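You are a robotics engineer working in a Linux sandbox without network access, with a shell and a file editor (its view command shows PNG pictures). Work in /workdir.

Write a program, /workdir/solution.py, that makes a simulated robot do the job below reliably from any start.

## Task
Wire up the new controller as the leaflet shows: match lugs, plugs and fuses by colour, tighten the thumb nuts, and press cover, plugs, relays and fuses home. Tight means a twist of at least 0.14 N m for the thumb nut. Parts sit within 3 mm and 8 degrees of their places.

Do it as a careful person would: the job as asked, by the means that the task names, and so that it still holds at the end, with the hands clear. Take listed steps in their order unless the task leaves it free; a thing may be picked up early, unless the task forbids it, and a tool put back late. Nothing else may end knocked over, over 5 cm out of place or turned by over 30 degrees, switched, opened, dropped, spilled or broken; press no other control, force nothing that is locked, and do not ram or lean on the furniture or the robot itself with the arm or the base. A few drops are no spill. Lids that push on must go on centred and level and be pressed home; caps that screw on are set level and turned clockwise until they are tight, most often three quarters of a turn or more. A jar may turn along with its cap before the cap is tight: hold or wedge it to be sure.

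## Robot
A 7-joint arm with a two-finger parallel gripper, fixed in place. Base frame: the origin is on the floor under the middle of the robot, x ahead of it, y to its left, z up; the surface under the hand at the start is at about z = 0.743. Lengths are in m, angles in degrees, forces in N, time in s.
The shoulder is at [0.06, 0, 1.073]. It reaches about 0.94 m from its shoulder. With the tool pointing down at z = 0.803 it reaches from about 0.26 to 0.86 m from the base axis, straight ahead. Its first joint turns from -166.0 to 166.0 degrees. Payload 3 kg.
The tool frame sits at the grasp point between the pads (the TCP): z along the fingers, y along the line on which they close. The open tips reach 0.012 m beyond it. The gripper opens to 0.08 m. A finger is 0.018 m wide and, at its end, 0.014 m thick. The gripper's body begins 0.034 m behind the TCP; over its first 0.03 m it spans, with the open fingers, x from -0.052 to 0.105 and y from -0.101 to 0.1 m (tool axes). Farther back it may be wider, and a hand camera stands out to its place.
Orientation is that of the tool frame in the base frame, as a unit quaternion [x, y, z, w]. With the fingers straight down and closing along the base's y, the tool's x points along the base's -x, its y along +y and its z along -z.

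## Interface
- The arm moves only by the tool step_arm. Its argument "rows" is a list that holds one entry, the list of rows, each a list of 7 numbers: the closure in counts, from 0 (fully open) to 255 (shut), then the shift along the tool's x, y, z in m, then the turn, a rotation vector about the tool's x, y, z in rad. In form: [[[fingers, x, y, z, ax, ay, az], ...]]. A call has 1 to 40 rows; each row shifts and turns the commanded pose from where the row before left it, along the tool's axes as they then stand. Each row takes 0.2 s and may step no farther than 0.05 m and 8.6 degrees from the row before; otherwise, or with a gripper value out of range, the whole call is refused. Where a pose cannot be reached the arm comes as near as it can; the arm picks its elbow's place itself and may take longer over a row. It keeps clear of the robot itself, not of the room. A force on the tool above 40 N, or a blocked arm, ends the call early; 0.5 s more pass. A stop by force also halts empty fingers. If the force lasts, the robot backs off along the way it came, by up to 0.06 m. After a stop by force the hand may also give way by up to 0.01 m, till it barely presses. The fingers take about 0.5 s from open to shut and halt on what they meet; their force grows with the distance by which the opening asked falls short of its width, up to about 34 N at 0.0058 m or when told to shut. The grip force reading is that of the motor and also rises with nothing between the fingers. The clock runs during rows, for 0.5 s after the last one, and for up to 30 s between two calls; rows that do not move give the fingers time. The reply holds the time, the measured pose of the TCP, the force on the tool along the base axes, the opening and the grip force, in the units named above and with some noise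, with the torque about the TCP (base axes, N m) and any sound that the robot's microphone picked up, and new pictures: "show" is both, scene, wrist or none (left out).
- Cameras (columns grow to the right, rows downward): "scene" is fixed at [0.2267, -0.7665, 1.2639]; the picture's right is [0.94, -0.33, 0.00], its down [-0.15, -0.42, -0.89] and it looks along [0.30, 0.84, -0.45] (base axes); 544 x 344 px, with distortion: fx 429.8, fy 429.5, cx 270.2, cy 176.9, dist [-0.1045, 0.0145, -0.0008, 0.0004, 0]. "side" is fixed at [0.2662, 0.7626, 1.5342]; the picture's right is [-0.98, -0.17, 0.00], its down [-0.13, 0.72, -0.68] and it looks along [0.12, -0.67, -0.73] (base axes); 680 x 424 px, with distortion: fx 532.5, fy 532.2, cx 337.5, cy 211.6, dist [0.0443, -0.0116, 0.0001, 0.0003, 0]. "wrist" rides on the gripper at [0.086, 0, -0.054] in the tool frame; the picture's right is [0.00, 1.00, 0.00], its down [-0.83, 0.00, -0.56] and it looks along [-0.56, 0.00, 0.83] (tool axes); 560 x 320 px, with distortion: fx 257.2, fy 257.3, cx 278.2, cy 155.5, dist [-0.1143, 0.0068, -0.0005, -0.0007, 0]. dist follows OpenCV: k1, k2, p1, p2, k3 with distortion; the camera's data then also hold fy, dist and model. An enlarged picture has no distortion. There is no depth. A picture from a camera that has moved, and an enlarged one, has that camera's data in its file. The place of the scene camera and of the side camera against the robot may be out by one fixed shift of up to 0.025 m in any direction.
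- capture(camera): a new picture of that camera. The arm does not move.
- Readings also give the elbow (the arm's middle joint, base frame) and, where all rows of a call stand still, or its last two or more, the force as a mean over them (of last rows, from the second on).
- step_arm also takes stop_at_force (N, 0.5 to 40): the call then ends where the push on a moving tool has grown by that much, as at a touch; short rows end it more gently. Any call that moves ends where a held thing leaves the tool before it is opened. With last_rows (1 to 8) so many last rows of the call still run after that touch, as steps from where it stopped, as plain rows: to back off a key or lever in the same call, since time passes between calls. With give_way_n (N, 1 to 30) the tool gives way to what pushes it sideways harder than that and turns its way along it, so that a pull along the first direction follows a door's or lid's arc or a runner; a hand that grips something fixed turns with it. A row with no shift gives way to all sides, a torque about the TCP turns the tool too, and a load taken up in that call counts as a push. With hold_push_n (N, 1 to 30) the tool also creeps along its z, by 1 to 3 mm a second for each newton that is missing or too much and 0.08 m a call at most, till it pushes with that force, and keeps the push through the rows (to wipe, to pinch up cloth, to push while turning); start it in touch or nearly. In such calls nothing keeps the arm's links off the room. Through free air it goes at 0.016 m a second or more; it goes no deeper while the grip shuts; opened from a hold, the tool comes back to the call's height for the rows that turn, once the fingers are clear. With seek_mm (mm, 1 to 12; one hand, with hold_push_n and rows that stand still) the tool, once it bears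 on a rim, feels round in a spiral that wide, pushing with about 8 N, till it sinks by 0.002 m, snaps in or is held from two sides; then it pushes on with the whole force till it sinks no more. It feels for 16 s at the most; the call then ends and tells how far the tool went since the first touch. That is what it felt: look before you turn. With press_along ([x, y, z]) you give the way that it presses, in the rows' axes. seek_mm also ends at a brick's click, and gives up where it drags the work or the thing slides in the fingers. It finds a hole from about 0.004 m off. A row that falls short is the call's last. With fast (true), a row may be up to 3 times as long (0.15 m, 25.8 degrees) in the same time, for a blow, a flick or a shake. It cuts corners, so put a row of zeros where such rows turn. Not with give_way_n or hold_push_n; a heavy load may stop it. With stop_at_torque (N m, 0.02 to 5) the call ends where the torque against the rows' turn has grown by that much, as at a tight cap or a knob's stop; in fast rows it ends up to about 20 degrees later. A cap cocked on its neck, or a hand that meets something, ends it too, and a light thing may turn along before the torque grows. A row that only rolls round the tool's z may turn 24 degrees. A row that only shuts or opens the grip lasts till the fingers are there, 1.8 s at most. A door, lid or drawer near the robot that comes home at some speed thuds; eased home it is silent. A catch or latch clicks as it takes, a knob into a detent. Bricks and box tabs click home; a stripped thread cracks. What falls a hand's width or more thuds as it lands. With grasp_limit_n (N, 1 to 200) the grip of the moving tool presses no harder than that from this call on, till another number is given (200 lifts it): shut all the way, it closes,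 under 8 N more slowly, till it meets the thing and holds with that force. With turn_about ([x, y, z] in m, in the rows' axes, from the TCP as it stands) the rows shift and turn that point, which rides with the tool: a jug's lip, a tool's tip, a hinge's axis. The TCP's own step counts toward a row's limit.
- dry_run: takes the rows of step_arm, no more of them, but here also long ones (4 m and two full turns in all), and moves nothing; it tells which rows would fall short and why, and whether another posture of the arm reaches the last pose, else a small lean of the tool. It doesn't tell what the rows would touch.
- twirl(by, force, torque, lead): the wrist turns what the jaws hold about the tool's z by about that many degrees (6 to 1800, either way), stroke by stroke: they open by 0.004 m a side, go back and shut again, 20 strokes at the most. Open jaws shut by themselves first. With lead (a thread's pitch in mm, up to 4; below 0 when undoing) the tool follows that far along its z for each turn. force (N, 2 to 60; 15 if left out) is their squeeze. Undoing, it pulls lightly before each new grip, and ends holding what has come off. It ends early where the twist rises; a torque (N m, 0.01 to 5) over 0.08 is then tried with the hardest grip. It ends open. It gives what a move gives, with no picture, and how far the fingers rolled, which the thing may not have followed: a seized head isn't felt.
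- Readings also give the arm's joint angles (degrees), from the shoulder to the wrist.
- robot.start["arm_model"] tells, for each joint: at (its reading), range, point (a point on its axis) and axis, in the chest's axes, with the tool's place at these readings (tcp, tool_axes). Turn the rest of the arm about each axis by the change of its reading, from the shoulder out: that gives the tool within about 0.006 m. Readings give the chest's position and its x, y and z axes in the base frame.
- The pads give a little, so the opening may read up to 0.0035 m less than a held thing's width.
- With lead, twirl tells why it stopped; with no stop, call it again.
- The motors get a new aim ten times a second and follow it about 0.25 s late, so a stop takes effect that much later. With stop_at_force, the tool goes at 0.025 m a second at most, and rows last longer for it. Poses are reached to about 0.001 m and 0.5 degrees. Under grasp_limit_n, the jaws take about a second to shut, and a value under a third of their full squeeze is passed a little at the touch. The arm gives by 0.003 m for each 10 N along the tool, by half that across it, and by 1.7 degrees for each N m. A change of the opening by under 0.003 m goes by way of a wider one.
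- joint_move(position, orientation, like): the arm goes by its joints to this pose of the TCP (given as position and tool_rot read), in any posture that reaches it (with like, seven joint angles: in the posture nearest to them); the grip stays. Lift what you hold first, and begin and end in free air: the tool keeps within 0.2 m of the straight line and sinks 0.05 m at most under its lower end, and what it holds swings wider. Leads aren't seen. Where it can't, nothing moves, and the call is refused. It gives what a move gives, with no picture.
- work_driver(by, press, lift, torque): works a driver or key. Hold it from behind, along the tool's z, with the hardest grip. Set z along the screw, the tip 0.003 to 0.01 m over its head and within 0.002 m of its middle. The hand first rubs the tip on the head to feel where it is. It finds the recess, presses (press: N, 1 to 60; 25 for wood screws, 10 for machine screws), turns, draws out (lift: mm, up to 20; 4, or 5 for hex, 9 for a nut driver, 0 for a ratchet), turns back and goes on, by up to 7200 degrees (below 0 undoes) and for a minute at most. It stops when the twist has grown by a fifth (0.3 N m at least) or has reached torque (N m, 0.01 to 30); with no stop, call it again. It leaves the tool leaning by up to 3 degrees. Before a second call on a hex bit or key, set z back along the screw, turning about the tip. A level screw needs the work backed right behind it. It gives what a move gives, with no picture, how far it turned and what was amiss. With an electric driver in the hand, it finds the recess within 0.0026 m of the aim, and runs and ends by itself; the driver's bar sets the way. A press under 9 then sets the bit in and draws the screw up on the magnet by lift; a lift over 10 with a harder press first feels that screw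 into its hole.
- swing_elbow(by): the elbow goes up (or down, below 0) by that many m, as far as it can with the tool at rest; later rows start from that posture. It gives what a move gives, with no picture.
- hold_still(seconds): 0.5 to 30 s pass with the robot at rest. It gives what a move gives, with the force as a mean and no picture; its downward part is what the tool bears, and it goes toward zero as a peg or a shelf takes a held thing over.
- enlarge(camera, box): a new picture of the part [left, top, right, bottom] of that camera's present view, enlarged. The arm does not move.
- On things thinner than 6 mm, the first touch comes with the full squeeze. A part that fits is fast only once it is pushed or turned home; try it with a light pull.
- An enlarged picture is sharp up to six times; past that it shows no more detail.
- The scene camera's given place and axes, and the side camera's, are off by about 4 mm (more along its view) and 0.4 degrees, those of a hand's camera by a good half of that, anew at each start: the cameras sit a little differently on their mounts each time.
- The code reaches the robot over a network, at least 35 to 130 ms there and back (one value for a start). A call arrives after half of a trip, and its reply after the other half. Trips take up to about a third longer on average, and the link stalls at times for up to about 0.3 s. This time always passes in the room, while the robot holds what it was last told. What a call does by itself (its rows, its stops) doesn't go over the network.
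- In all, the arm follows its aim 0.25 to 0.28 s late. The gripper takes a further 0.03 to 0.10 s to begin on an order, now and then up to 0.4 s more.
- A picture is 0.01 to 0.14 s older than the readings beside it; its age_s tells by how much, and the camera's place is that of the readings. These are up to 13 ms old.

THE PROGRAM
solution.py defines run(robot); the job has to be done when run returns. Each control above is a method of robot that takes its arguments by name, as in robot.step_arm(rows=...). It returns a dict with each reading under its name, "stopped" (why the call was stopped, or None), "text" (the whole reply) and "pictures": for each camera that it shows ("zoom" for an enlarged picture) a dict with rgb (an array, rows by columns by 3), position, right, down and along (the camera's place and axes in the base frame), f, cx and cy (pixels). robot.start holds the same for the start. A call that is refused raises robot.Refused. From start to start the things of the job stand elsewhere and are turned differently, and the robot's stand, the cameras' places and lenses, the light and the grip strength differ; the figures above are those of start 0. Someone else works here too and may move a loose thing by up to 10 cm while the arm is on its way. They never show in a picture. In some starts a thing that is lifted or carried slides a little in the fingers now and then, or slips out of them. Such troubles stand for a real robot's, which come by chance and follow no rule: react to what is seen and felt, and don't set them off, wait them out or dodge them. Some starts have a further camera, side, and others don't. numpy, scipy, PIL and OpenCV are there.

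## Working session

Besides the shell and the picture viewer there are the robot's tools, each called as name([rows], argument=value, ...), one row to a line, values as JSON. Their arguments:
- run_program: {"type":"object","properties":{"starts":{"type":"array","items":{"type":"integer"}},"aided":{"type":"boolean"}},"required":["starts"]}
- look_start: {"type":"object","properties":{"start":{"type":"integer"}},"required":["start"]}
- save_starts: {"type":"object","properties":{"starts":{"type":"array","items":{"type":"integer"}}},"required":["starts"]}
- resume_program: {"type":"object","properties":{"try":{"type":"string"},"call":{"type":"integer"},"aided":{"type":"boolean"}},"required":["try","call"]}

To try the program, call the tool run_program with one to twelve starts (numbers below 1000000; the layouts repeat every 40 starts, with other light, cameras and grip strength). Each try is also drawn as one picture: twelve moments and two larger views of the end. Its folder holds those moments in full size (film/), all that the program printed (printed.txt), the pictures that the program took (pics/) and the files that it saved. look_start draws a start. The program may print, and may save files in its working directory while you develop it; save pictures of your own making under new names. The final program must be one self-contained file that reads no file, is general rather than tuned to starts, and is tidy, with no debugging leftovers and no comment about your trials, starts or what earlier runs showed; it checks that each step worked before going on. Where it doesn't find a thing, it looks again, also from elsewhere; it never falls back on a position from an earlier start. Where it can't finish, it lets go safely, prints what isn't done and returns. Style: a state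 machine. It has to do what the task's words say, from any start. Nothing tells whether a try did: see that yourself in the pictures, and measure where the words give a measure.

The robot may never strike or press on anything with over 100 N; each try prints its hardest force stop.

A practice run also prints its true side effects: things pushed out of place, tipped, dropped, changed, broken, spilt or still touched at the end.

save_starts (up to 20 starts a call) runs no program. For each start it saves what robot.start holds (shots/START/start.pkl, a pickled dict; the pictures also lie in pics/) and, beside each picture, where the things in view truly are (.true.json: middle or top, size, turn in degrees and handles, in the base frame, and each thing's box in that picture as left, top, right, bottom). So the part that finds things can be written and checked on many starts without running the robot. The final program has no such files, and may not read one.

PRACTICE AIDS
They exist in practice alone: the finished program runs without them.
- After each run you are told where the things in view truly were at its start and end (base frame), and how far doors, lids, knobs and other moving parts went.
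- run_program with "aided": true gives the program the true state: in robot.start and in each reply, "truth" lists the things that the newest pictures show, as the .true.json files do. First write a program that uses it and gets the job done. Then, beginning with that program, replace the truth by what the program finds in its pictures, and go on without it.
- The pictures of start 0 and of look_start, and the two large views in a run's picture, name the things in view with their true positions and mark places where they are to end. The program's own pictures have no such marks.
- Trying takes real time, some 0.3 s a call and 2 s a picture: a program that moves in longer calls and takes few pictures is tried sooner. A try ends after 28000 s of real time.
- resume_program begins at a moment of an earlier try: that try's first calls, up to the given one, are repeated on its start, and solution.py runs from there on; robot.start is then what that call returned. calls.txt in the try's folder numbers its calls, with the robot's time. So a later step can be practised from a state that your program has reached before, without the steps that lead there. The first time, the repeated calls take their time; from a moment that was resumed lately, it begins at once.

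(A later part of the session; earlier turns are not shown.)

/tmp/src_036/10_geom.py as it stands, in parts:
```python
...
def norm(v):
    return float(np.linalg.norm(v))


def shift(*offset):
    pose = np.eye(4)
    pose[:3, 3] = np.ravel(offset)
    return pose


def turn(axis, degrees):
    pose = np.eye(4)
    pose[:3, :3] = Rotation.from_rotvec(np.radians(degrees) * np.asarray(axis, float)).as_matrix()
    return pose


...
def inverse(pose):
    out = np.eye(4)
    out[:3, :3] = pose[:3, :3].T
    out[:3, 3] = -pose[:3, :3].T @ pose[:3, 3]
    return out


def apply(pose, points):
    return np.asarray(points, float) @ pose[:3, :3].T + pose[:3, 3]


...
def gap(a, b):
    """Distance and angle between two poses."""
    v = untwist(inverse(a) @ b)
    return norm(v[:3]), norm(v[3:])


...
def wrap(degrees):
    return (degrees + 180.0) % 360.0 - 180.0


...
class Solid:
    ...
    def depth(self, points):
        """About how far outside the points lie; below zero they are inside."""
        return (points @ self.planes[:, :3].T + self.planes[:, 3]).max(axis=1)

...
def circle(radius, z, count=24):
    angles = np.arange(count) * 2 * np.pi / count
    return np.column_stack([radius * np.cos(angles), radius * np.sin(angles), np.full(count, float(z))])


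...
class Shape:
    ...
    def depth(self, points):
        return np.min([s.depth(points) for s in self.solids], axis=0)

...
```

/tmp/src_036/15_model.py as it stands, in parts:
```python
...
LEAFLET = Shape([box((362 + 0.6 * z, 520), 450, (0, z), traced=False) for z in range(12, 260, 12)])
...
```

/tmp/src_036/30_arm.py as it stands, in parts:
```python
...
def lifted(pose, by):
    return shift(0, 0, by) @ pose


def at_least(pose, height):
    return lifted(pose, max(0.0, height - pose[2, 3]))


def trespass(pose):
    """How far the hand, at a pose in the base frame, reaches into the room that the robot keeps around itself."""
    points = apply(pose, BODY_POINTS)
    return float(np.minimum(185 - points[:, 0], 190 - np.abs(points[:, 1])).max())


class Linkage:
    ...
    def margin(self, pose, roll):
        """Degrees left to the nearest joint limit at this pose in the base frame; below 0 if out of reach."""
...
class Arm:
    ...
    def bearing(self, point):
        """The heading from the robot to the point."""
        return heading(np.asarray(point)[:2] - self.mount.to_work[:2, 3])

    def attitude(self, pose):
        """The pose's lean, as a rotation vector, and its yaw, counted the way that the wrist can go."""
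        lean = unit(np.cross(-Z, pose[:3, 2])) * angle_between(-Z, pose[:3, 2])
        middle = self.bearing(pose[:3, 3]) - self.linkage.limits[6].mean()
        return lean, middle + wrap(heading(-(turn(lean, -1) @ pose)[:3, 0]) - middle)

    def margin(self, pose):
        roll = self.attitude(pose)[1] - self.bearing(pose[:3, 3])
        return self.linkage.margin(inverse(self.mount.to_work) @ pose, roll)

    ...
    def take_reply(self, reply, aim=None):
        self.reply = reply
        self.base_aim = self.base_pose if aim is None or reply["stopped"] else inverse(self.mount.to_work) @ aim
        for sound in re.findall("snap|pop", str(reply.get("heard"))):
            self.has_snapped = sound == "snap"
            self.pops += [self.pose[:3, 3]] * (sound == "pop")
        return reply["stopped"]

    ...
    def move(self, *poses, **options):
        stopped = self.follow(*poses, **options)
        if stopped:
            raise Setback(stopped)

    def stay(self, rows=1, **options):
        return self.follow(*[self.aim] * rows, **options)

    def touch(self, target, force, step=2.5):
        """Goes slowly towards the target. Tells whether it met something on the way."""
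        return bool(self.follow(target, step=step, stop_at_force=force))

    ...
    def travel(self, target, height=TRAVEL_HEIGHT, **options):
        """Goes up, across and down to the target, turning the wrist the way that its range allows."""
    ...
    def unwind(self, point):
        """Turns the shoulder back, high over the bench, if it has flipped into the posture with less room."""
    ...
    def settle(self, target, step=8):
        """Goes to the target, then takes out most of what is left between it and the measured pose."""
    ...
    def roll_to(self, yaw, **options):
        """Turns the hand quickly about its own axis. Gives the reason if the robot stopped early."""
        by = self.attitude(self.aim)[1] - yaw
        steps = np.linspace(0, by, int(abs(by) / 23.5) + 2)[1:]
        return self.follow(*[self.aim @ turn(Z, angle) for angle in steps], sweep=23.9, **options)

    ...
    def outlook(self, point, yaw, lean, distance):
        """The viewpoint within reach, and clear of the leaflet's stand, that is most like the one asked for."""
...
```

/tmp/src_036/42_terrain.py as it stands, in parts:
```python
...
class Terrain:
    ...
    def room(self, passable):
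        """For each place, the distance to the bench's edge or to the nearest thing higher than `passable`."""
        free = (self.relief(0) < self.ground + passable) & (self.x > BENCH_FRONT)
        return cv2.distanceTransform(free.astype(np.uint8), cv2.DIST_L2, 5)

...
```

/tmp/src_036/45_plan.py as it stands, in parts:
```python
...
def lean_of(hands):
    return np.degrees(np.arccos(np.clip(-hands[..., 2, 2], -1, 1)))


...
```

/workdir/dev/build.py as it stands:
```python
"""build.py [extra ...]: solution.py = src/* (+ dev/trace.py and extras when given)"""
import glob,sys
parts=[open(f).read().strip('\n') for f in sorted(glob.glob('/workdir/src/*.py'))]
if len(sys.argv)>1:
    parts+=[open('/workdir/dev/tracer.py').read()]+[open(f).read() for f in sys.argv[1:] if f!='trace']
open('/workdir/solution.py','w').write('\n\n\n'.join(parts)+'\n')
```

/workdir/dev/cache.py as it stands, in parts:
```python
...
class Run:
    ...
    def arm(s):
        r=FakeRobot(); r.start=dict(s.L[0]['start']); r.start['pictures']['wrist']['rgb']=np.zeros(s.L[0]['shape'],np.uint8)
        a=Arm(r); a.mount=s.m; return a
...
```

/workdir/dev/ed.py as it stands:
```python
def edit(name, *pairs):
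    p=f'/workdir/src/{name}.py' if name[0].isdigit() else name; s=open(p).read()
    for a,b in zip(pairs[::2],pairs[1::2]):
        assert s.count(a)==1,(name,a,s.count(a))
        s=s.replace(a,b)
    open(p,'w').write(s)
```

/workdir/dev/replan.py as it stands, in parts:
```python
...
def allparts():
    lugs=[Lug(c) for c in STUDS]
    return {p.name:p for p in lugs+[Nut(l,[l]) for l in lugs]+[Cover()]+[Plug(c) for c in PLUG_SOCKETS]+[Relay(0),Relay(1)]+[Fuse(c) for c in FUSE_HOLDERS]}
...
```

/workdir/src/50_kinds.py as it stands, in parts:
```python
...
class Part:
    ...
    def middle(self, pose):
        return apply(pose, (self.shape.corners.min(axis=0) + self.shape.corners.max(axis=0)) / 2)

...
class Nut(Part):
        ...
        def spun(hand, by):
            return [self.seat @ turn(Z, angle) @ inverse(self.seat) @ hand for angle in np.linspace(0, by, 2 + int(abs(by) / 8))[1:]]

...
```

```bash
cd /workdir/dev; ls -d ../runs/030* ../runs/032* | sed 's/.*runs.//' | tr '\n' ' '; for r in "30 47" "32 47" "30 7" "32 7" "32 87"; do ./sum.sh $r 2>/dev/null | grep -E "^---|lug" | head -12 | cut -c1-120; done; sed -n 48,83p ../src/15_model.py; sed -n 1,35p ../src/15_model.py
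```

```text
030_start133 030_start137 030_start139 030_start143 030_start145 030_start149 030_start150 030_start153 030_start3 030_start42 030_start47 030_start51 032_start108 032_start111 032_start139 032_start149 032_start150 032_start153 032_start155 032_start42 032_start47 032_start51 --- 030_start47
black lug: the blue lug is in the way #15
blue lug: the fingers do not hold it as planned #24
black lug: the blue lug is in the way #36
blue lug: there was no room to grip it #46
black lug: the yellow lug is in the way #125
black lug: the fingers meet something beside it #189
yellow lug: the red lug is in the way #327 #352
--- 032_start47
black lug: the blue lug is in the way #15
blue lug: the fingers do not hold it as planned #24
black lug: the blue lug is in the way #31
blue lug: there was no room to grip it #41
black lug: the fingers do not hold it as planned #55
black lug: the fingers meet something beside it #107
blue lug: the fingers do not hold it as planned #152
    + [("grey", x, y, 1) for x in (-105, 85) for y in (-240, -160, -80, 0)])

DOWN = turn(Y, 180)
CAMERA = shift(85.55, 0, -54.1) @ turn(Y, -34.23) @ turn(Z, 90)


def finger_shape(side):
    def section(z, half_width, inner, outer):
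        return [(x, side * y, z) for x in (-half_width, half_width) for y in (inner, outer)]

    return Shape([Solid(section(12.2, 8.8, 0, 13.5) + section(-6.3, 8.8, 0, 14.5)),
                  Solid(section(-6.3, 8.8, 7, 14.5) + section(-36, 10.5, 12, 26.5), traced=False)])


FINGERS = {side: finger_shape(side) for side in (-1, 1)}
PALM = Shape([box((-52, 22), 202, (-100, -35), traced=False)])


def hand_shapes(pose, opening):
    return [(PALM, pose)] + [(shape, pose @ shift(0, side * opening / 2, 0)) for side, shape in FINGERS.items()]


def grid(xs, ys, zs):
    return np.array(list(itertools.product(xs, ys, zs)), float)


# Points on the underside of the hand, and for each the finger (-1, 1) or the body (0) that it belongs to.
FINGER_POINTS = np.vstack([grid(np.linspace(-8.8, 8.8, 5), np.linspace(0, 13.5, 4), [12.2])] + [
    grid((-half, 0, half), (inner, (inner + outer) / 2, outer), [z])
    for z, half, inner, outer in ((3, 8.8, 0, 14), (-6, 8.8, 0, 14.5), (-16, 9.4, 9, 18.5), (-26, 10, 10, 22.5))])
BODY_POINTS = np.vstack(
    [grid(xs, np.linspace(-101, 101, 23), [z]) for xs, z in (((-18, 0, 18), -35), ((-25, 25), -68), ((-32, 32), -100))]
    + [grid([x], np.linspace(-24, 24, 5), [z]) for x, z in ((-35, -34), (-52.5, -45.6), (-48, -75))]
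    + [grid([x], (-14, 0, 14), [z]) for x, z in ((105, -60), (94, -46), (78, -48), (60, -72))])
HAND_POINTS = np.vstack([FINGER_POINTS, FINGER_POINTS * (1, -1, 1), BODY_POINTS])
HAND_SIDES = np.repeat([1, -1, 0], [len(FINGER_POINTS), len(FINGER_POINTS), len(BODY_POINTS)])
# --------------------------------------------------------------------------- the board and the hand

SURFACE_HEIGHT = 743.0
TABLE = -3.0
BENCH_FRONT = -125.0
BENCH_BACK = 349.0
BENCH_SEAM = 370.0
STUDS = {"black": -84.0, "blue": -42.0, "green": 0.0, "yellow": 42.0, "red": 84.0}
PLUG_SOCKETS = {"white": -148.0, "orange": -186.0, "purple": -224.0}
RELAY_SOCKETS = [(-40.0, -158.0, 22.0), (-40.0, -215.0, 22.0)]
FUSE_HOLDERS = {"green": (10.0, -270.0, 18.0), "orange": (-40.0, -270.0, 18.0)}
RELAY_NESTS = [(-5.0, 263.0, 13.0), (-5.0, 320.0, 13.0)]
FUSE_NESTS = [(-5.0, 170.0, 13.0), (-5.0, 212.0, 13.0)]
OUTLET = np.array([178.0, -20.0, 3.0])
STUD_TOP = 27.0
RING_SEAT = 17.3

BOARD = Shape(
    [box(35.8, 15.9, (8, 30), at=(0, y, 0)) for y in (-113, 113)]
    + [box((39.1, 57), 22.9, (6.7, 24), at=(0, y, 0)) for y in PLUG_SOCKETS.values()]
    + [box(34, 32, (-22, 0), at=p) for p in RELAY_SOCKETS]
    + [box(13.7, 31.7, (-18, 0), at=p) for p in FUSE_HOLDERS.values()]
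    + [box(50, 244, (0, 8), traced=False), box((16, 40), 208, (0, 12.5), traced=False),
       box((-74, -56), (-131, 82), (0, 19), traced=False),
       box((178, 350), (-63, 23), (0, 40), traced=False)]
    + [box(50, 2.2, (8, 24), at=(0, y, 0), traced=False) for y in (-63, -21, 21, 63)]
    + [box((-58, -14), 12, (10, 22), at=(0, y, 0), traced=False) for y in STUDS.values()]
    + [cylinder(8, (8, RING_SEAT), at=(0, y, 0), traced=False) for y in STUDS.values()]
    + [cylinder(2.5, (8, STUD_TOP), at=(0, y, 0), traced=False) for y in STUDS.values()]
    + [box((24, 39), 8, (0, 19), at=(0, y, 0), traced=False) for y in PLUG_SOCKETS.values()]
    + [box((39, 56), 22, (0, 6.7), at=(0, y, 0), traced=False) for y in PLUG_SOCKETS.values()],
    [rectangle(18, 27.9, 12.65) + (29, y, 0) for c, y in STUDS.items() if c != "yellow"]
    + [rectangle(24, 40, 0.1) + (x, y, 0) for x, y, _ in FUSE_HOLDERS.values()],
    spacing=2.0)
```

```bash
cd /workdir/dev; cat ed.py; cat > e1.py <<'E'
from ed import edit
edit('30_arm',
'''    @property
    def spare_roll(self):
        """By how much the joints let the hand turn anticlockwise from here."""
        return -self.reply.get("joints allow a turn about the tool's z of", (360, -360))[1]
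''','''    @property
    def roll(self):
        """The last joint's angle; it grows as the hand turns clockwise."""
        return self.reply["joint angles"][6]
''',
'''    def clear_of_robot(self, pose):
        outward = apply(turn(Z, self.bearing(pose[:3, 3])), X)
        return shift(1.3 * max(0.0, trespass(inverse(self.mount.to_work) @ pose)) * outward) @ pose
''','''    def cramp(self, pose):
        """By how much the hand at this pose is too close to the robot to turn freely."""
        pose = inverse(self.mount.to_work) @ pose
        return max(0.0, 1.3 * trespass(pose), 350 - norm(apply(pose, -210 * Z) - self.linkage.points[1]))

    def clear_of_robot(self, pose):
        return shift(self.cramp(pose) * apply(turn(Z, self.bearing(pose[:3, 3])), X)) @ pose
''',
'''        self.reply = reply
        self.base_aim = self.base_pose if aim is None or reply["stopped"] else inverse(self.mount.to_work) @ aim
''','''        """Notes the readings and the sounds. Tells whether the call ran to its end."""
        self.reply = reply
        is_whole = not (reply["stopped"] or any(name.startswith("out of reach") for name in reply))
        self.base_aim = inverse(self.mount.to_work) @ aim if is_whole and aim is not None else self.base_pose
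''',
'''        return reply["stopped"]

    def follow''','''        return is_whole

    def follow''',
'''            if self.take_reply(self.robot.step_arm(''','''            if not self.take_reply(self.robot.step_arm(''',
'''        """Goes up, across and down to the target, turning the wrist the way that its range allows."""
''','''        """Goes up, across and down to the target. The wrist turns well away from the robot, the way that its range allows."""
''',
'''        count = int(np.ceil(max(gap(begin, end)[0] / (0.98''','''        yaw0 += 360 * round((self.bearing(begin[:3, 3]) - self.roll - yaw0) / 360)
        count = int(np.ceil(max(gap(begin, end)[0] / (0.98''',
''' for s in np.arange(1, count + 1) / count]
        way[:-1] = map(self.clear_of_robot, way[:-1])
        rise = [begin] if gap(self.aim, begin)[0] > 1 else []
        sink = [target] if gap(end, target)[0] > 0.01 else []
        self.move(*rise, *way, *sink, target, **options)
''',''' for s in np.linspace(0, 1, count + 1)]
        way = [self.aim, begin, *map(self.clear_of_robot, way * (count > 2)), end, target]
        self.move(*[pose for last, pose in zip(way, way[1:]) if max(gap(last, pose)) > 1], target, **options)
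''',
'''    def unwind(self, point):
        """Turns the shoulder back, high over the bench, if it has flipped into the posture with less room."""
''','''    def unwind(self, point, most_twist=80):
        """Turns the shoulder back, high over the bench, if it has twisted into a posture with less room."""
''',
'''[2]) < 80:''','''[2]) < most_twist:''',
'''    def roll_to(self, yaw, **options):
        """Turns the hand quickly about its own axis. Gives the reason if the robot stopped early."""
        by = self.attitude(self.aim)[1] - yaw
''','''    def roll_to(self, roll, **options):
        """Turns the hand quickly about its own axis. Gives the reason if the robot stopped early."""
        by = roll - self.roll
''',
'''            if LEAFLET.depth(pose[:3, 3] + circle(110, 35, 8)).min() > 0 and self.margin(at_least(pose, self.TRAVEL_HEIGHT)) > 3:
''','''            has_room = LEAFLET.depth(pose[:3, 3] + circle(110, 35, 8)).min() > 0 and self.cramp(pose) < 40
            if has_room and self.margin(at_least(pose, self.TRAVEL_HEIGHT)) > 3:
''')
edit('50_kinds',
'''        farthest = min(arm.bearing(self.seat[:3, 3]) + 175, arm.attitude(arm.pose)[1] + arm.spare_roll - 15)
        hand = spun(hand, farthest - arm.attitude(hand)[1])[-1]
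        for attempt in range(3):
            arm.travel(lifted(hand, 4), height=0)
            arm.settle(hand)
''','''        for attempt in range(3):
            arm.roll_to(-175)
            hand = spun(hand, wrap(arm.attitude(arm.pose)[1] - arm.attitude(hand)[1]))[-1]
            arm.move(lifted(hand, 4), step=8)
            arm.settle(hand)
''',
'''            arm.follow(*spun(arm.aim, -270), hold_push_n=4)
            if arm.touch(lifted(arm.pose, 5), 9, step=1):
                return arm.move(lifted(arm.aim, -1))
''','''            arm.follow(*spun(arm.aim, arm.roll - 95), hold_push_n=4)
            if arm.touch(lifted(arm.pose, 5), 9, step=1):
                return arm.move(lifted(arm.aim, -1))
            arm.move(at_least(arm.aim, hand[2, 3] + 6), step=5)
''',
'''        ahead = arm.bearing(self.seat[:3, 3])
        arm.stay(opening=self.CLEAR)''','''        arm.stay(opening=self.CLEAR)''',
'arm.roll_to(ahead + 185)','arm.roll_to(-185)',
'arm.roll_to(ahead - 100,','arm.roll_to(100,',
'arm.roll_to(arm.bearing(self.seat[:3, 3]) + 60)','arm.roll_to(-60)')
edit('60_job',
'''        if not isinstance(part, Nut):
            arm.unwind(self.pose[:3, 3])
''','''        arm.unwind(self.pose[:3, 3])
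''')
E
python e1.py; grep -n "roll_to\|spare_roll\|take_reply" ../src/*.py; python build.py trace; cat > t_c.py <<'E'
from cache import *
R=Run(36,160); a=R.arm(); print(np.round(a.linkage.points[:3]))
for s in (160,178,162,167):
    R=Run(36,s); a=R.arm(); C=collections.defaultdict(list)
    for e in R.L:
        if e['kind']=='view' and e['n']>16: C[e['where'].split('<')[0]].append(a.cramp(e['pose']))
    print(s,{k:(sum(np.array(v)>40),len(v),round(max(v))) for k,v in C.items()})
    print([ (p.name[:16],round(float(lean_of(h))),round(a.attitude(h)[1])) for p in allparts().values() for h in [a.outlook(p.middle(p.seat),0,-10,150)] if abs(lean_of(h)-10)>1 or abs(a.attitude(h)[1])>1])
    print([ (pt,round(float(lean_of(h))),round(a.attitude(h)[1])) for pt in ((-30,200),(-30,-50),(0,290),(0,190)) for h in [a.outlook(np.array([*pt,5.]),0,-3,320)]])
E
python t_c.py
```

```text
def edit(name, *pairs):
    p=f'/workdir/src/{name}.py' if name[0].isdigit() else name; s=open(p).read()
    for a,b in zip(pairs[::2],pairs[1::2]):
        assert s.count(a)==1,(name,a,s.count(a))
        s=s.replace(a,b)
    open(p,'w').write(s)
../src/30_arm.py:136:    def take_reply(self, reply, aim=None):
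../src/30_arm.py:163:            if not self.take_reply(self.robot.step_arm(rows=[part], **options), None if drifts else path[first + len(part)]):
../src/30_arm.py:219:                self.take_reply(self.robot.joint_move(position=(tip / 1000).tolist(), like=joints.tolist(),
../src/30_arm.py:250:    def roll_to(self, roll, **options):
../src/50_kinds.py:480:            arm.roll_to(-175)
../src/50_kinds.py:498:            if arm.roll_to(-185):
../src/50_kinds.py:503:            snug = arm.roll_to(100, stop_at_torque=self.SNUG)
../src/50_kinds.py:511:            arm.roll_to(-60)
[[  60.    0. 1073.]
 [  60.    0. 1073.]
 [ -15.  -56. 1375.]]
160 {'approach': (np.int64(1), 22, 55), 'pose_in_hand': (np.int64(0), 20, 30), 'view_of_stud': (np.int64(0), 37, 0), 'look_around': (np.int64(8), 67, 77), 'identify': (np.int64(28), 127, 79), 'views_from_around': (np.int64(2), 51, 74), 'look_at_seat': (np.int64(33), 86, 82)}
[('black lug', 5, 0), ('blue lug', 5, 0), ('green lug', 5, 0), ('thumb nut on the', 5, 0), ('thumb nut on the', 5, 0), ('thumb nut on the', 5, 0), ('thumb nut on the', 5, 0), ('cover', 5, 0), ('relay 1', 5, 0), ('relay 2', 5, 0)]
[((-30, 200), 3, 0), ((-30, -50), 12, 0), ((0, 290), 3, 0), ((0, 190), 3, 0)]
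178 {'approach': (np.int64(4), 26, 91), 'pose_in_hand': (np.int64(0), 19, 12), 'view_of_stud': (np.int64(0), 28, 0), 'look_around': (np.int64(7), 23, 76), 'identify': (np.int64(8), 20, 77), 'look_at_seat': (np.int64(2), 30, 49), 'views_from_around': (np.int64(7), 29, 94)}
[('thumb nut on the', 5, 0), ('thumb nut on the', 5, 0)]
[((-30, 200), 12, 0), ((-30, -50), 12, 0), ((0, 290), 3, 0), ((0, 190), 12, 0)]
162 {'approach': (np.int64(1), 33, 41), 'pose_in_hand': (np.int64(0), 29, 9), 'view_of_stud': (np.int64(0), 23, 0), 'look_around': (np.int64(0), 53, 25), 'identify': (np.int64(0), 33, 16), 'views_from_around': (np.int64(0), 39, 0), 'look_at_seat': (np.int64(0), 21, 17)}
[]
[((-30, 200), 3, 0), ((-30, -50), 12, 0), ((0, 290), 3, 0), ((0, 190), 3, 0)]
167 {'look_around': (np.int64(0), 48, 22), 'identify': (np.int64(0), 56, 21), 'approach': (np.int64(1), 35, 47), 'views_from_around': (np.int64(2), 85, 52), 'pose_in_hand': (np.int64(0), 23, 0), 'view_of_stud': (np.int64(0), 16, 0), 'look_at_seat': (np.int64(0), 20, 0)}
[]
[((-30, 200), 3, 0), ((-30, -50), 3, 0), ((0, 290), 3, 0), ((0, 190), 3, 0)]
```

```bash
cd /workdir/dev; cat ../src/27_search.py | sed -n 1,163p; W=170 ./tt.sh 36 167 26 33 'view|let_go' | head; W=170 ./tt.sh 36 167 339 366 'view|fit' | head -24
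```

```text
# --------------------------------------------------------------------------- silhouettes

CHANCE = np.random.default_rng(1)


def body_map(view, colour, lettered):
    """The colour's map, with white lettering and sheen painted over if the part bears any."""
    def closed(image, millimetres):
        return cv2.morphologyEx(image, cv2.MORPH_CLOSE, np.ones([int(millimetres * view.f / view.eye[2]) | 1] * 2))

    plain = colour_map(view, colour)
    if lettered and (colour, lettered) not in view.maps:
        filled = np.minimum(closed(plain, 18), 1.7 * closed(np.maximum(plain, colour_map(view, "white")), 2.5))
        view.maps[colour, lettered] = np.maximum(closed(plain, 3), filled)
    return view.maps[colour, lettered] if lettered else plain


def edge_map(view, blur):
    """The view's edges, spread over some pixels, as vectors at twice their angle."""
    if ("edges", blur) not in view.maps:
        image = np.sqrt(cv2.GaussianBlur(view.rgb, (0, 0), 1.0) + 8)
        gx, gy = cv2.Sobel(image, -1, 1, 0, scale=0.125), cv2.Sobel(image, -1, 0, 1, scale=0.125)
        doubled = np.dstack([(gy * gy - gx * gx).sum(axis=2), -2 * (gx * gy).sum(axis=2)])
        doubled = unit(doubled) * ramp(np.linalg.norm(doubled, axis=2, keepdims=True) ** 0.5, 0.08, 0.35)
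        view.maps["edges", blur] = cv2.GaussianBlur(doubled.astype(np.float32), (0, 0), blur) * np.float32(np.hypot(1, blur / 2.5))
    return view.maps["edges", blur]


def patches(part, view):
    """Where on the bench the view shows patches of the part's colour and thickness, the clearest first."""
    sigma = part.thickness / 2.5 * view.f / view.eye[2]
    shrink = min(1.0, 3.0 / sigma)
    small = cv2.resize(body_map(view, part.colour, bool(part.faces)), None, fx=shrink, fy=shrink, interpolation=cv2.INTER_AREA)
    strength = cv2.GaussianBlur(small, (0, 0), sigma * shrink) - 0.7 * cv2.GaussianBlur(small, (0, 0), 3 * sigma * shrink)
    rows, columns = np.nonzero((strength >= cv2.dilate(strength, np.ones((7, 7)))) & (strength > 0.12))
    order = np.argsort(-strength[rows, columns])
    return view.at_height((np.column_stack([columns, rows])[order] + 0.5) / shrink - 0.5, 10.0)


def silhouette_scores(part, views, poses, band):
    """For each pose, from 0 to 1, how well the part's outline divides its colour from the surroundings."""
    blob = part.blob
    outward = band * unit(blob.n1 + blob.n2)
    probes = np.vstack([(blob.points + blob.corners.mean(axis=0)) / 2, blob.points - outward, blob.points + outward])
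    probes = probes @ poses[:, :3, :3].transpose(0, 2, 1) + poses[:, None, :3, 3]
    total = 0.0
    for view in views:
        eyes = np.einsum("nji,nj->ni", poses[:, :3, :3], view.eye - poses[:, :3, 3])
        front1, front2 = (eyes @ n.T > (blob.points * n).sum(axis=1) for n in (blob.n1, blob.n2))
        rim = front1 != front2
        core, inner, outer = np.split(view.sample(view.project(probes), body_map(view, part.colour, bool(part.faces))), 3, axis=1)
        step = (np.minimum(core + 0.1, inner) - outer) / np.maximum(core.max(axis=1, keepdims=True), 0.4)
        total = total + ((0.6 * ramp(step, 0.05, 0.45) + 0.4 * step) * rim).sum(axis=1) / np.maximum(rim.sum(axis=1), 1)
    return total / len(views)


def colour_share(part, view, pose):
    """How much of the part's colour the view shows where the part would be."""
    core = (part.blob.points + part.blob.corners.mean(axis=0)) / 2
    return float(view.sample(view.project([apply(pose, core)]), body_map(view, part.colour, bool(part.faces))).mean())


def edge_scores(shape, views, poses, band):
    """For each pose, up to 1, how well the shape's edges run along those of the views."""
    some = slice(None, None, 1 + len(shape.points) // 600)
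    points, total = shape.points[some], 0.0
    for view in views:
        eyes = np.einsum("nji,nj->ni", poses[:, :3, :3], view.eye - poses[:, :3, 3])
        front1, front2 = (eyes @ n[some].T > (points * n[some]).sum(axis=1) for n in (shape.n1, shape.n2))
        i, j = np.nonzero((front1 != front2) | (front1 & shape.sharp[some]))
        pixels, ahead = (view.project(np.einsum("nij,nj->ni", poses[i, :3, :3], p[j]) + poses[i, :3, 3])
                         for p in (points, points + 0.1 * shape.tangents[some]))
        (tx, ty), (column, row) = unit(ahead - pixels).T, np.clip(np.rint(pixels), 0, view.size - 1).astype(int).T
        edges = edge_map(view, 2 ** int(np.log2(max(1.0, 0.7 * band * view.pixels_per_mm(poses[0, :3, 3])))))[row, column]
        along = np.clip(edges[:, 0] * (tx * tx - ty * ty) + edges[:, 1] * 2 * tx * ty, 0, 1)
        total = total + np.bincount(i, along, len(poses)) / (np.bincount(i, None, len(poses)) + 5)
    return total / len(views)


def scattered(poses, count, spread):
    """`count` copies of each pose, shifted and turned on the spot by chance; the first stays as it is."""
    out = np.repeat(poses, count, axis=0)
    noise = CHANCE.normal(size=(len(out), 6)) * spread
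    noise[::count] = 0
    out[:, :3, 3] += noise[:, :3]
    out[:, :3, :3] = Rotation.from_rotvec(noise[:, 3:], degrees=True).as_matrix() @ out[:, :3, :3]
    return out


def climb(part, views, poses, spread, band, keep, by_edges=False):
    """Improves the best few of the poses in ever finer random steps. Gives them with their scores, the best first."""
    def judged(width):
        scores = silhouette_scores(part, views, poses, width)
        return 0.4 * scores + edge_scores(part.shape, views, poses, width) if by_edges else scores

    poses = poses[np.argsort(-judged(band))[:keep]]
    finest = max(0.8, 1.8 / min(view.pixels_per_mm(poses[0, :3, 3]) for view in views))
    for share in np.geomspace(1.0, 0.35 * finest / band, 12):
        poses = scattered(poses, 24, share * np.asarray(spread))
        poses = poses[np.arange(0, len(poses), 24) + judged(max(finest, share * band)).reshape(-1, 24).argmax(axis=1)]
    return sorted(zip(poses, judged(finest)), key=lambda found: -found[1])


def sightings(part, view, terrain):
    """Resting poses in which the view may show the part, with their scores, the likeliest first."""
    middle, size = part.blob.corners.mean(axis=0), np.ptp(part.blob.corners, axis=0).max()
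    spots = patches(part, view)
    found = []
    for spot in spots[terrain.is_open(spots) & part.can_be_at(spots)][:20]:
        heights = [terrain.floor(spot) + apply(rest, middle)[2] for rest in part.rests]
        poses = np.array([shift(view.at_height(view.project(spot), z) - apply(rest, middle)) @ rest
                          for rest, z in zip(part.rests, heights)])
        step = part.thickness / 5
        pose, score = climb(part, [view], scattered(poses, int(12 * size), (size / 6, size / 6, 0, 0, 0, 180)),
                            (step, step, 0, 0, 0, 125 * step / size), part.thickness / 3, 4)[0]
        found.append((pose, min(score, 0.1 + colour_share(part, view, pose))))
    found += [(nest, 0.65 * colour_share(part, view, nest)) for nest in part.nests if view.shows(nest[:3, 3])]
    kept = []
    for pose, score in sorted(found, key=lambda f: -f[1]):
        if terrain.is_open(apply(pose, middle)) and all(norm((pose - other)[:2, 3]) > 10 for other, _ in kept):
            kept.append((pose, score))
    return kept


def faces_view(face, pose, view):
    place = pose @ face.place
    return unit(view.eye - place[:3, 3]) @ place[:3, 2] > 0.25


def lettering_score(faces, pose, views):
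    """From 0 to 1, how well the white on the faces lies where it should at this pose."""
    wanted, seen = [[0.0]], [[200.0]]
    for view, face in itertools.product(views, faces):
        if faces_view(face, pose, view):
            white = view.sample(view.project(apply(pose, face.points))).min(axis=2)
            white = np.maximum(white - np.percentile(white, 40), 0)
            seen.append(cv2.GaussianBlur(white, (0, 0), 2.5).ravel())
            wanted.append(cv2.GaussianBlur(face.white, (0, 0), 2.5).ravel())
    return float(unit(np.concatenate(wanted)) @ unit(np.concatenate(seen)))


def follow_wire(view, colour, pose):
    """Points along the wire that leaves a lug, and the turn of the lug that would uncoil the wire and point it at the studs."""
    image = cv2.GaussianBlur(colour_map(view, colour), (0, 0), 1.0)
    cv2.fillConvexPoly(image, view.outline(apply(pose, SLEEVE.corners)), 0.3)
    bends = np.array([-40, -24, -12, -4, 4, 12, 24, 40])
    paths, turns, scores = apply(pose, [[(-17, 0, 0)]]), np.zeros(1), np.zeros(1)
    outward, best = heading(-pose[:3, 0]), (0.0, paths[0], 0.0)
    while len(paths[0]) < 80 and norm((paths[0, -1] - OUTLET)[:2]) > 50:
        paths, turns = np.repeat(paths, len(bends), axis=0), (turns[:, None] + bends).ravel()
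        angles = np.radians(outward + turns)
        tips = paths[:, -1] + 4 * np.column_stack([np.cos(angles), np.sin(angles), 0 * angles])
        fresh = (np.linalg.norm(paths - tips[:, None], axis=2).min(axis=1) > 3.5) & view.shows(tips)
        scores = (scores[:, None] - (bends / 50) ** 2).ravel() + fresh * view.sample(view.project([tips]), image)[0] - 0.35
        order = np.argsort(-scores)
        _, first = np.unique(np.rint(np.column_stack([tips[order, :2] / 2, turns[order] / 15])), axis=0, return_index=True)
        kept = order[np.sort(first)[:300]]
        paths, turns, scores = np.concatenate([paths, tips[:, None]], axis=1)[kept], turns[kept], scores[kept]
        if scores[0] > best[0]:
            best = scores[0], paths[0], turns[0]
    _, path, turned = best
    onward = heading(OUTLET - path[-1])
    return path, turned + wrap(onward - outward - turned) - onward
 #26 t34 settle<reach_down p[60.5 64.2 30.1] y-51 l14 d[-1. 0.4 -0.5] F[1.2 0.2 -0.2] w37.6/0 
 #27 t35 settle<reach_down p[61.6 63.6 30. ] y-52 l14 d[0.1 -0.2 -0.5] F[0.4 -1.1 0.5] w37.6/0 
 #28 t36 touch<reach_down p[61.6 63.6 20.4] y-52 l14 d[0. -0.3 0.5] F[-2.1 -1.3 3.4] w36.9/0 
 #29 t39 grasp<pick_up p[63.5 64.1 22.9] y-52 l14 d[2. 0.3 3. ] F[-0.2 -0.8 5.4] w0.1/33 
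 #30 t40 grasp<pick_up p[63.4 64.1 22.7] y-52 l14 d[1.8 0.3 2.8] F[0.4 -2.2 9.2] w0.1/33 
 #31 t41 grasp<pick_up p[63.3 64.4 22.7] y-52 l14 d[1.7 0.5 2.8] F[0.2 -1.3 8.8] w0.1/32 
blue lug: the fingers do not hold it as planned
== recover blue lug (after call 31, cpu 7)
 #339 t591 travel<look_around p[168.5 -47.5 99.2] y7 l23 d[0. 0. 0.] F[2.3 -0.4 -8.2] w59.7/1 stop 2: the force on the tool passed its limit at 48 N 
 #340 t592 travel<look_around p[169.3 -32.5 97.1] y6 l23 d[0. 0. 0.] F[0.4 -1.1 -4.8] w59.4/0 stop 2: the force on the tool passed its limit at 60 N 
 #341 t593 travel<look_around p[170.3 -19. 94.4] y6 l23 d[0. 0. 0.] F[3.2 -4.2 -10. ] w59.3/0 stop 2: the force on the tool passed its limit at 46 N 
black lug: it is nowhere to be seen
== recover black lug (after call 341, cpu 100)
 #342 t594 let_go<let_go_safely p[169.6 -18.6 94. ] y6 l22 d[-0.7 0.4 -0.4] F[2.8 -4.5 -10. ] w59.3/0 
 #343 t595 let_go<let_go_safely p[167.4 -25.9 96.8] y5 l24 d[0. 0. 0.] F[2.2 -3.2 -10.4] w59.8/0 stop 3: the force on the tool passed its limit at 55 N 
black lug: stop 3: the force on the tool passed its limit at 55 N 
== recover black lug (after call 343, cpu 100)
== search black lug (after call 343, cpu 101)
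 #344 t596 travel<look_around p[163.9 -27.2 96. ] y4 l24 d[0. 0. 0.] F[2.1 -2.5 -6. ] w59.7/0 stop 2: the force on the tool passed its limit at 45 N 
 #345 t597 travel<look_around p[161. -24.3 94.9] y4 l25 d[0. 0. 0.] F[4.8 -3.4 -11.2] w59.7/0 stop 2: the force on the tool passed its limit at 46 N 
 #346 t598 travel<look_around p[163.2 -20.8 94.7] y3 l25 d[0. 0. 0.] F[4.2 -4.4 -12.1] w59.7/0 stop 2: the force on the tool passed its limit at 45 N 
 #347 t599 travel<look_around p[162.2 -27.2 95.6] y8 l25 d[0. 0. 0.] F[5.5 -3. -10.6] w59.8/1 stop 3: the force on the tool passed its limit at 46 N 
 #348 t600 travel<look_around p[162.3 -23.6 94.3] y11 l26 d[0. 0. 0.] F[5.7 -4.5 -12.3] w60.1/0 stop 2: the force on the tool passed its limit at 46 N 
 #349 t601 travel<look_around p[170.2 -18. 94.9] y16 l26 d[0. 0. 0.] F[2.1 -3.5 -8.1] w60.1/0 stop 3: the force on the tool passed its limit at 56 N 
 #350 t602 travel<look_around p[158.8 -32.1 93.2] y15 l26 d[0. 0. 0.] F[7.4 -0.9 -9.3] w60.0/1 stop 2: the force on the tool passed its limit at 62 N 
 #351 t603 travel<look_around p[155.7 -30.6 91.9] y14 l26 d[0. 0. 0.] F[10.2 -2.3 -12.2] w60.0/1 stop 3: the force on the tool passed its limit at 48 N 
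 #352 t604 travel<look_around p[153.3 -28.5 91. ] y13 l28 d[0. 0. 0.] F[8.5 -1.5 -9.1] w60.1/1 stop 3: the force on the tool passed its limit at 50 N 
 #353 t605 travel<look_around p[152.8 -25.2 91.1] y12 l28 d[0. 0. 0.] F[8. -3.2 -10.9] w60.1/0 stop 3: the force on the tool passed its limit at 48 N 
 #354 t606 travel<look_around p[154. -34.7 94.2] y11 l29 d[0. 0. 0.] F[4.5 0. -7.1] w61.5/1 stop 3: the force on the tool passed its limit at 45 N 
 #355 t607 travel<look_around p[152.7 -35.8 94.4] y10 l28 d[0. 0. 0.] F[10. -0.7 -14.6] w62.6/2 stop 2: the force on the tool passed its limit at 46 N 
 #356 t608 travel<look_around p[153.2 -30.6 94.1] y9 l29 d[0. 0. 0.] F[4.4 -1.6 -9.3] w59.7/1 stop 2: the force on the tool passed its limit at 45 N 
 #357 t609 travel<look_around p[151.9 -23. 92.6] y7 l29 d[0. 0. 0.] F[5.4 -3.9 -9.7] w60.3/0 stop 2: the force on the tool passed its limit at 50 N 
```

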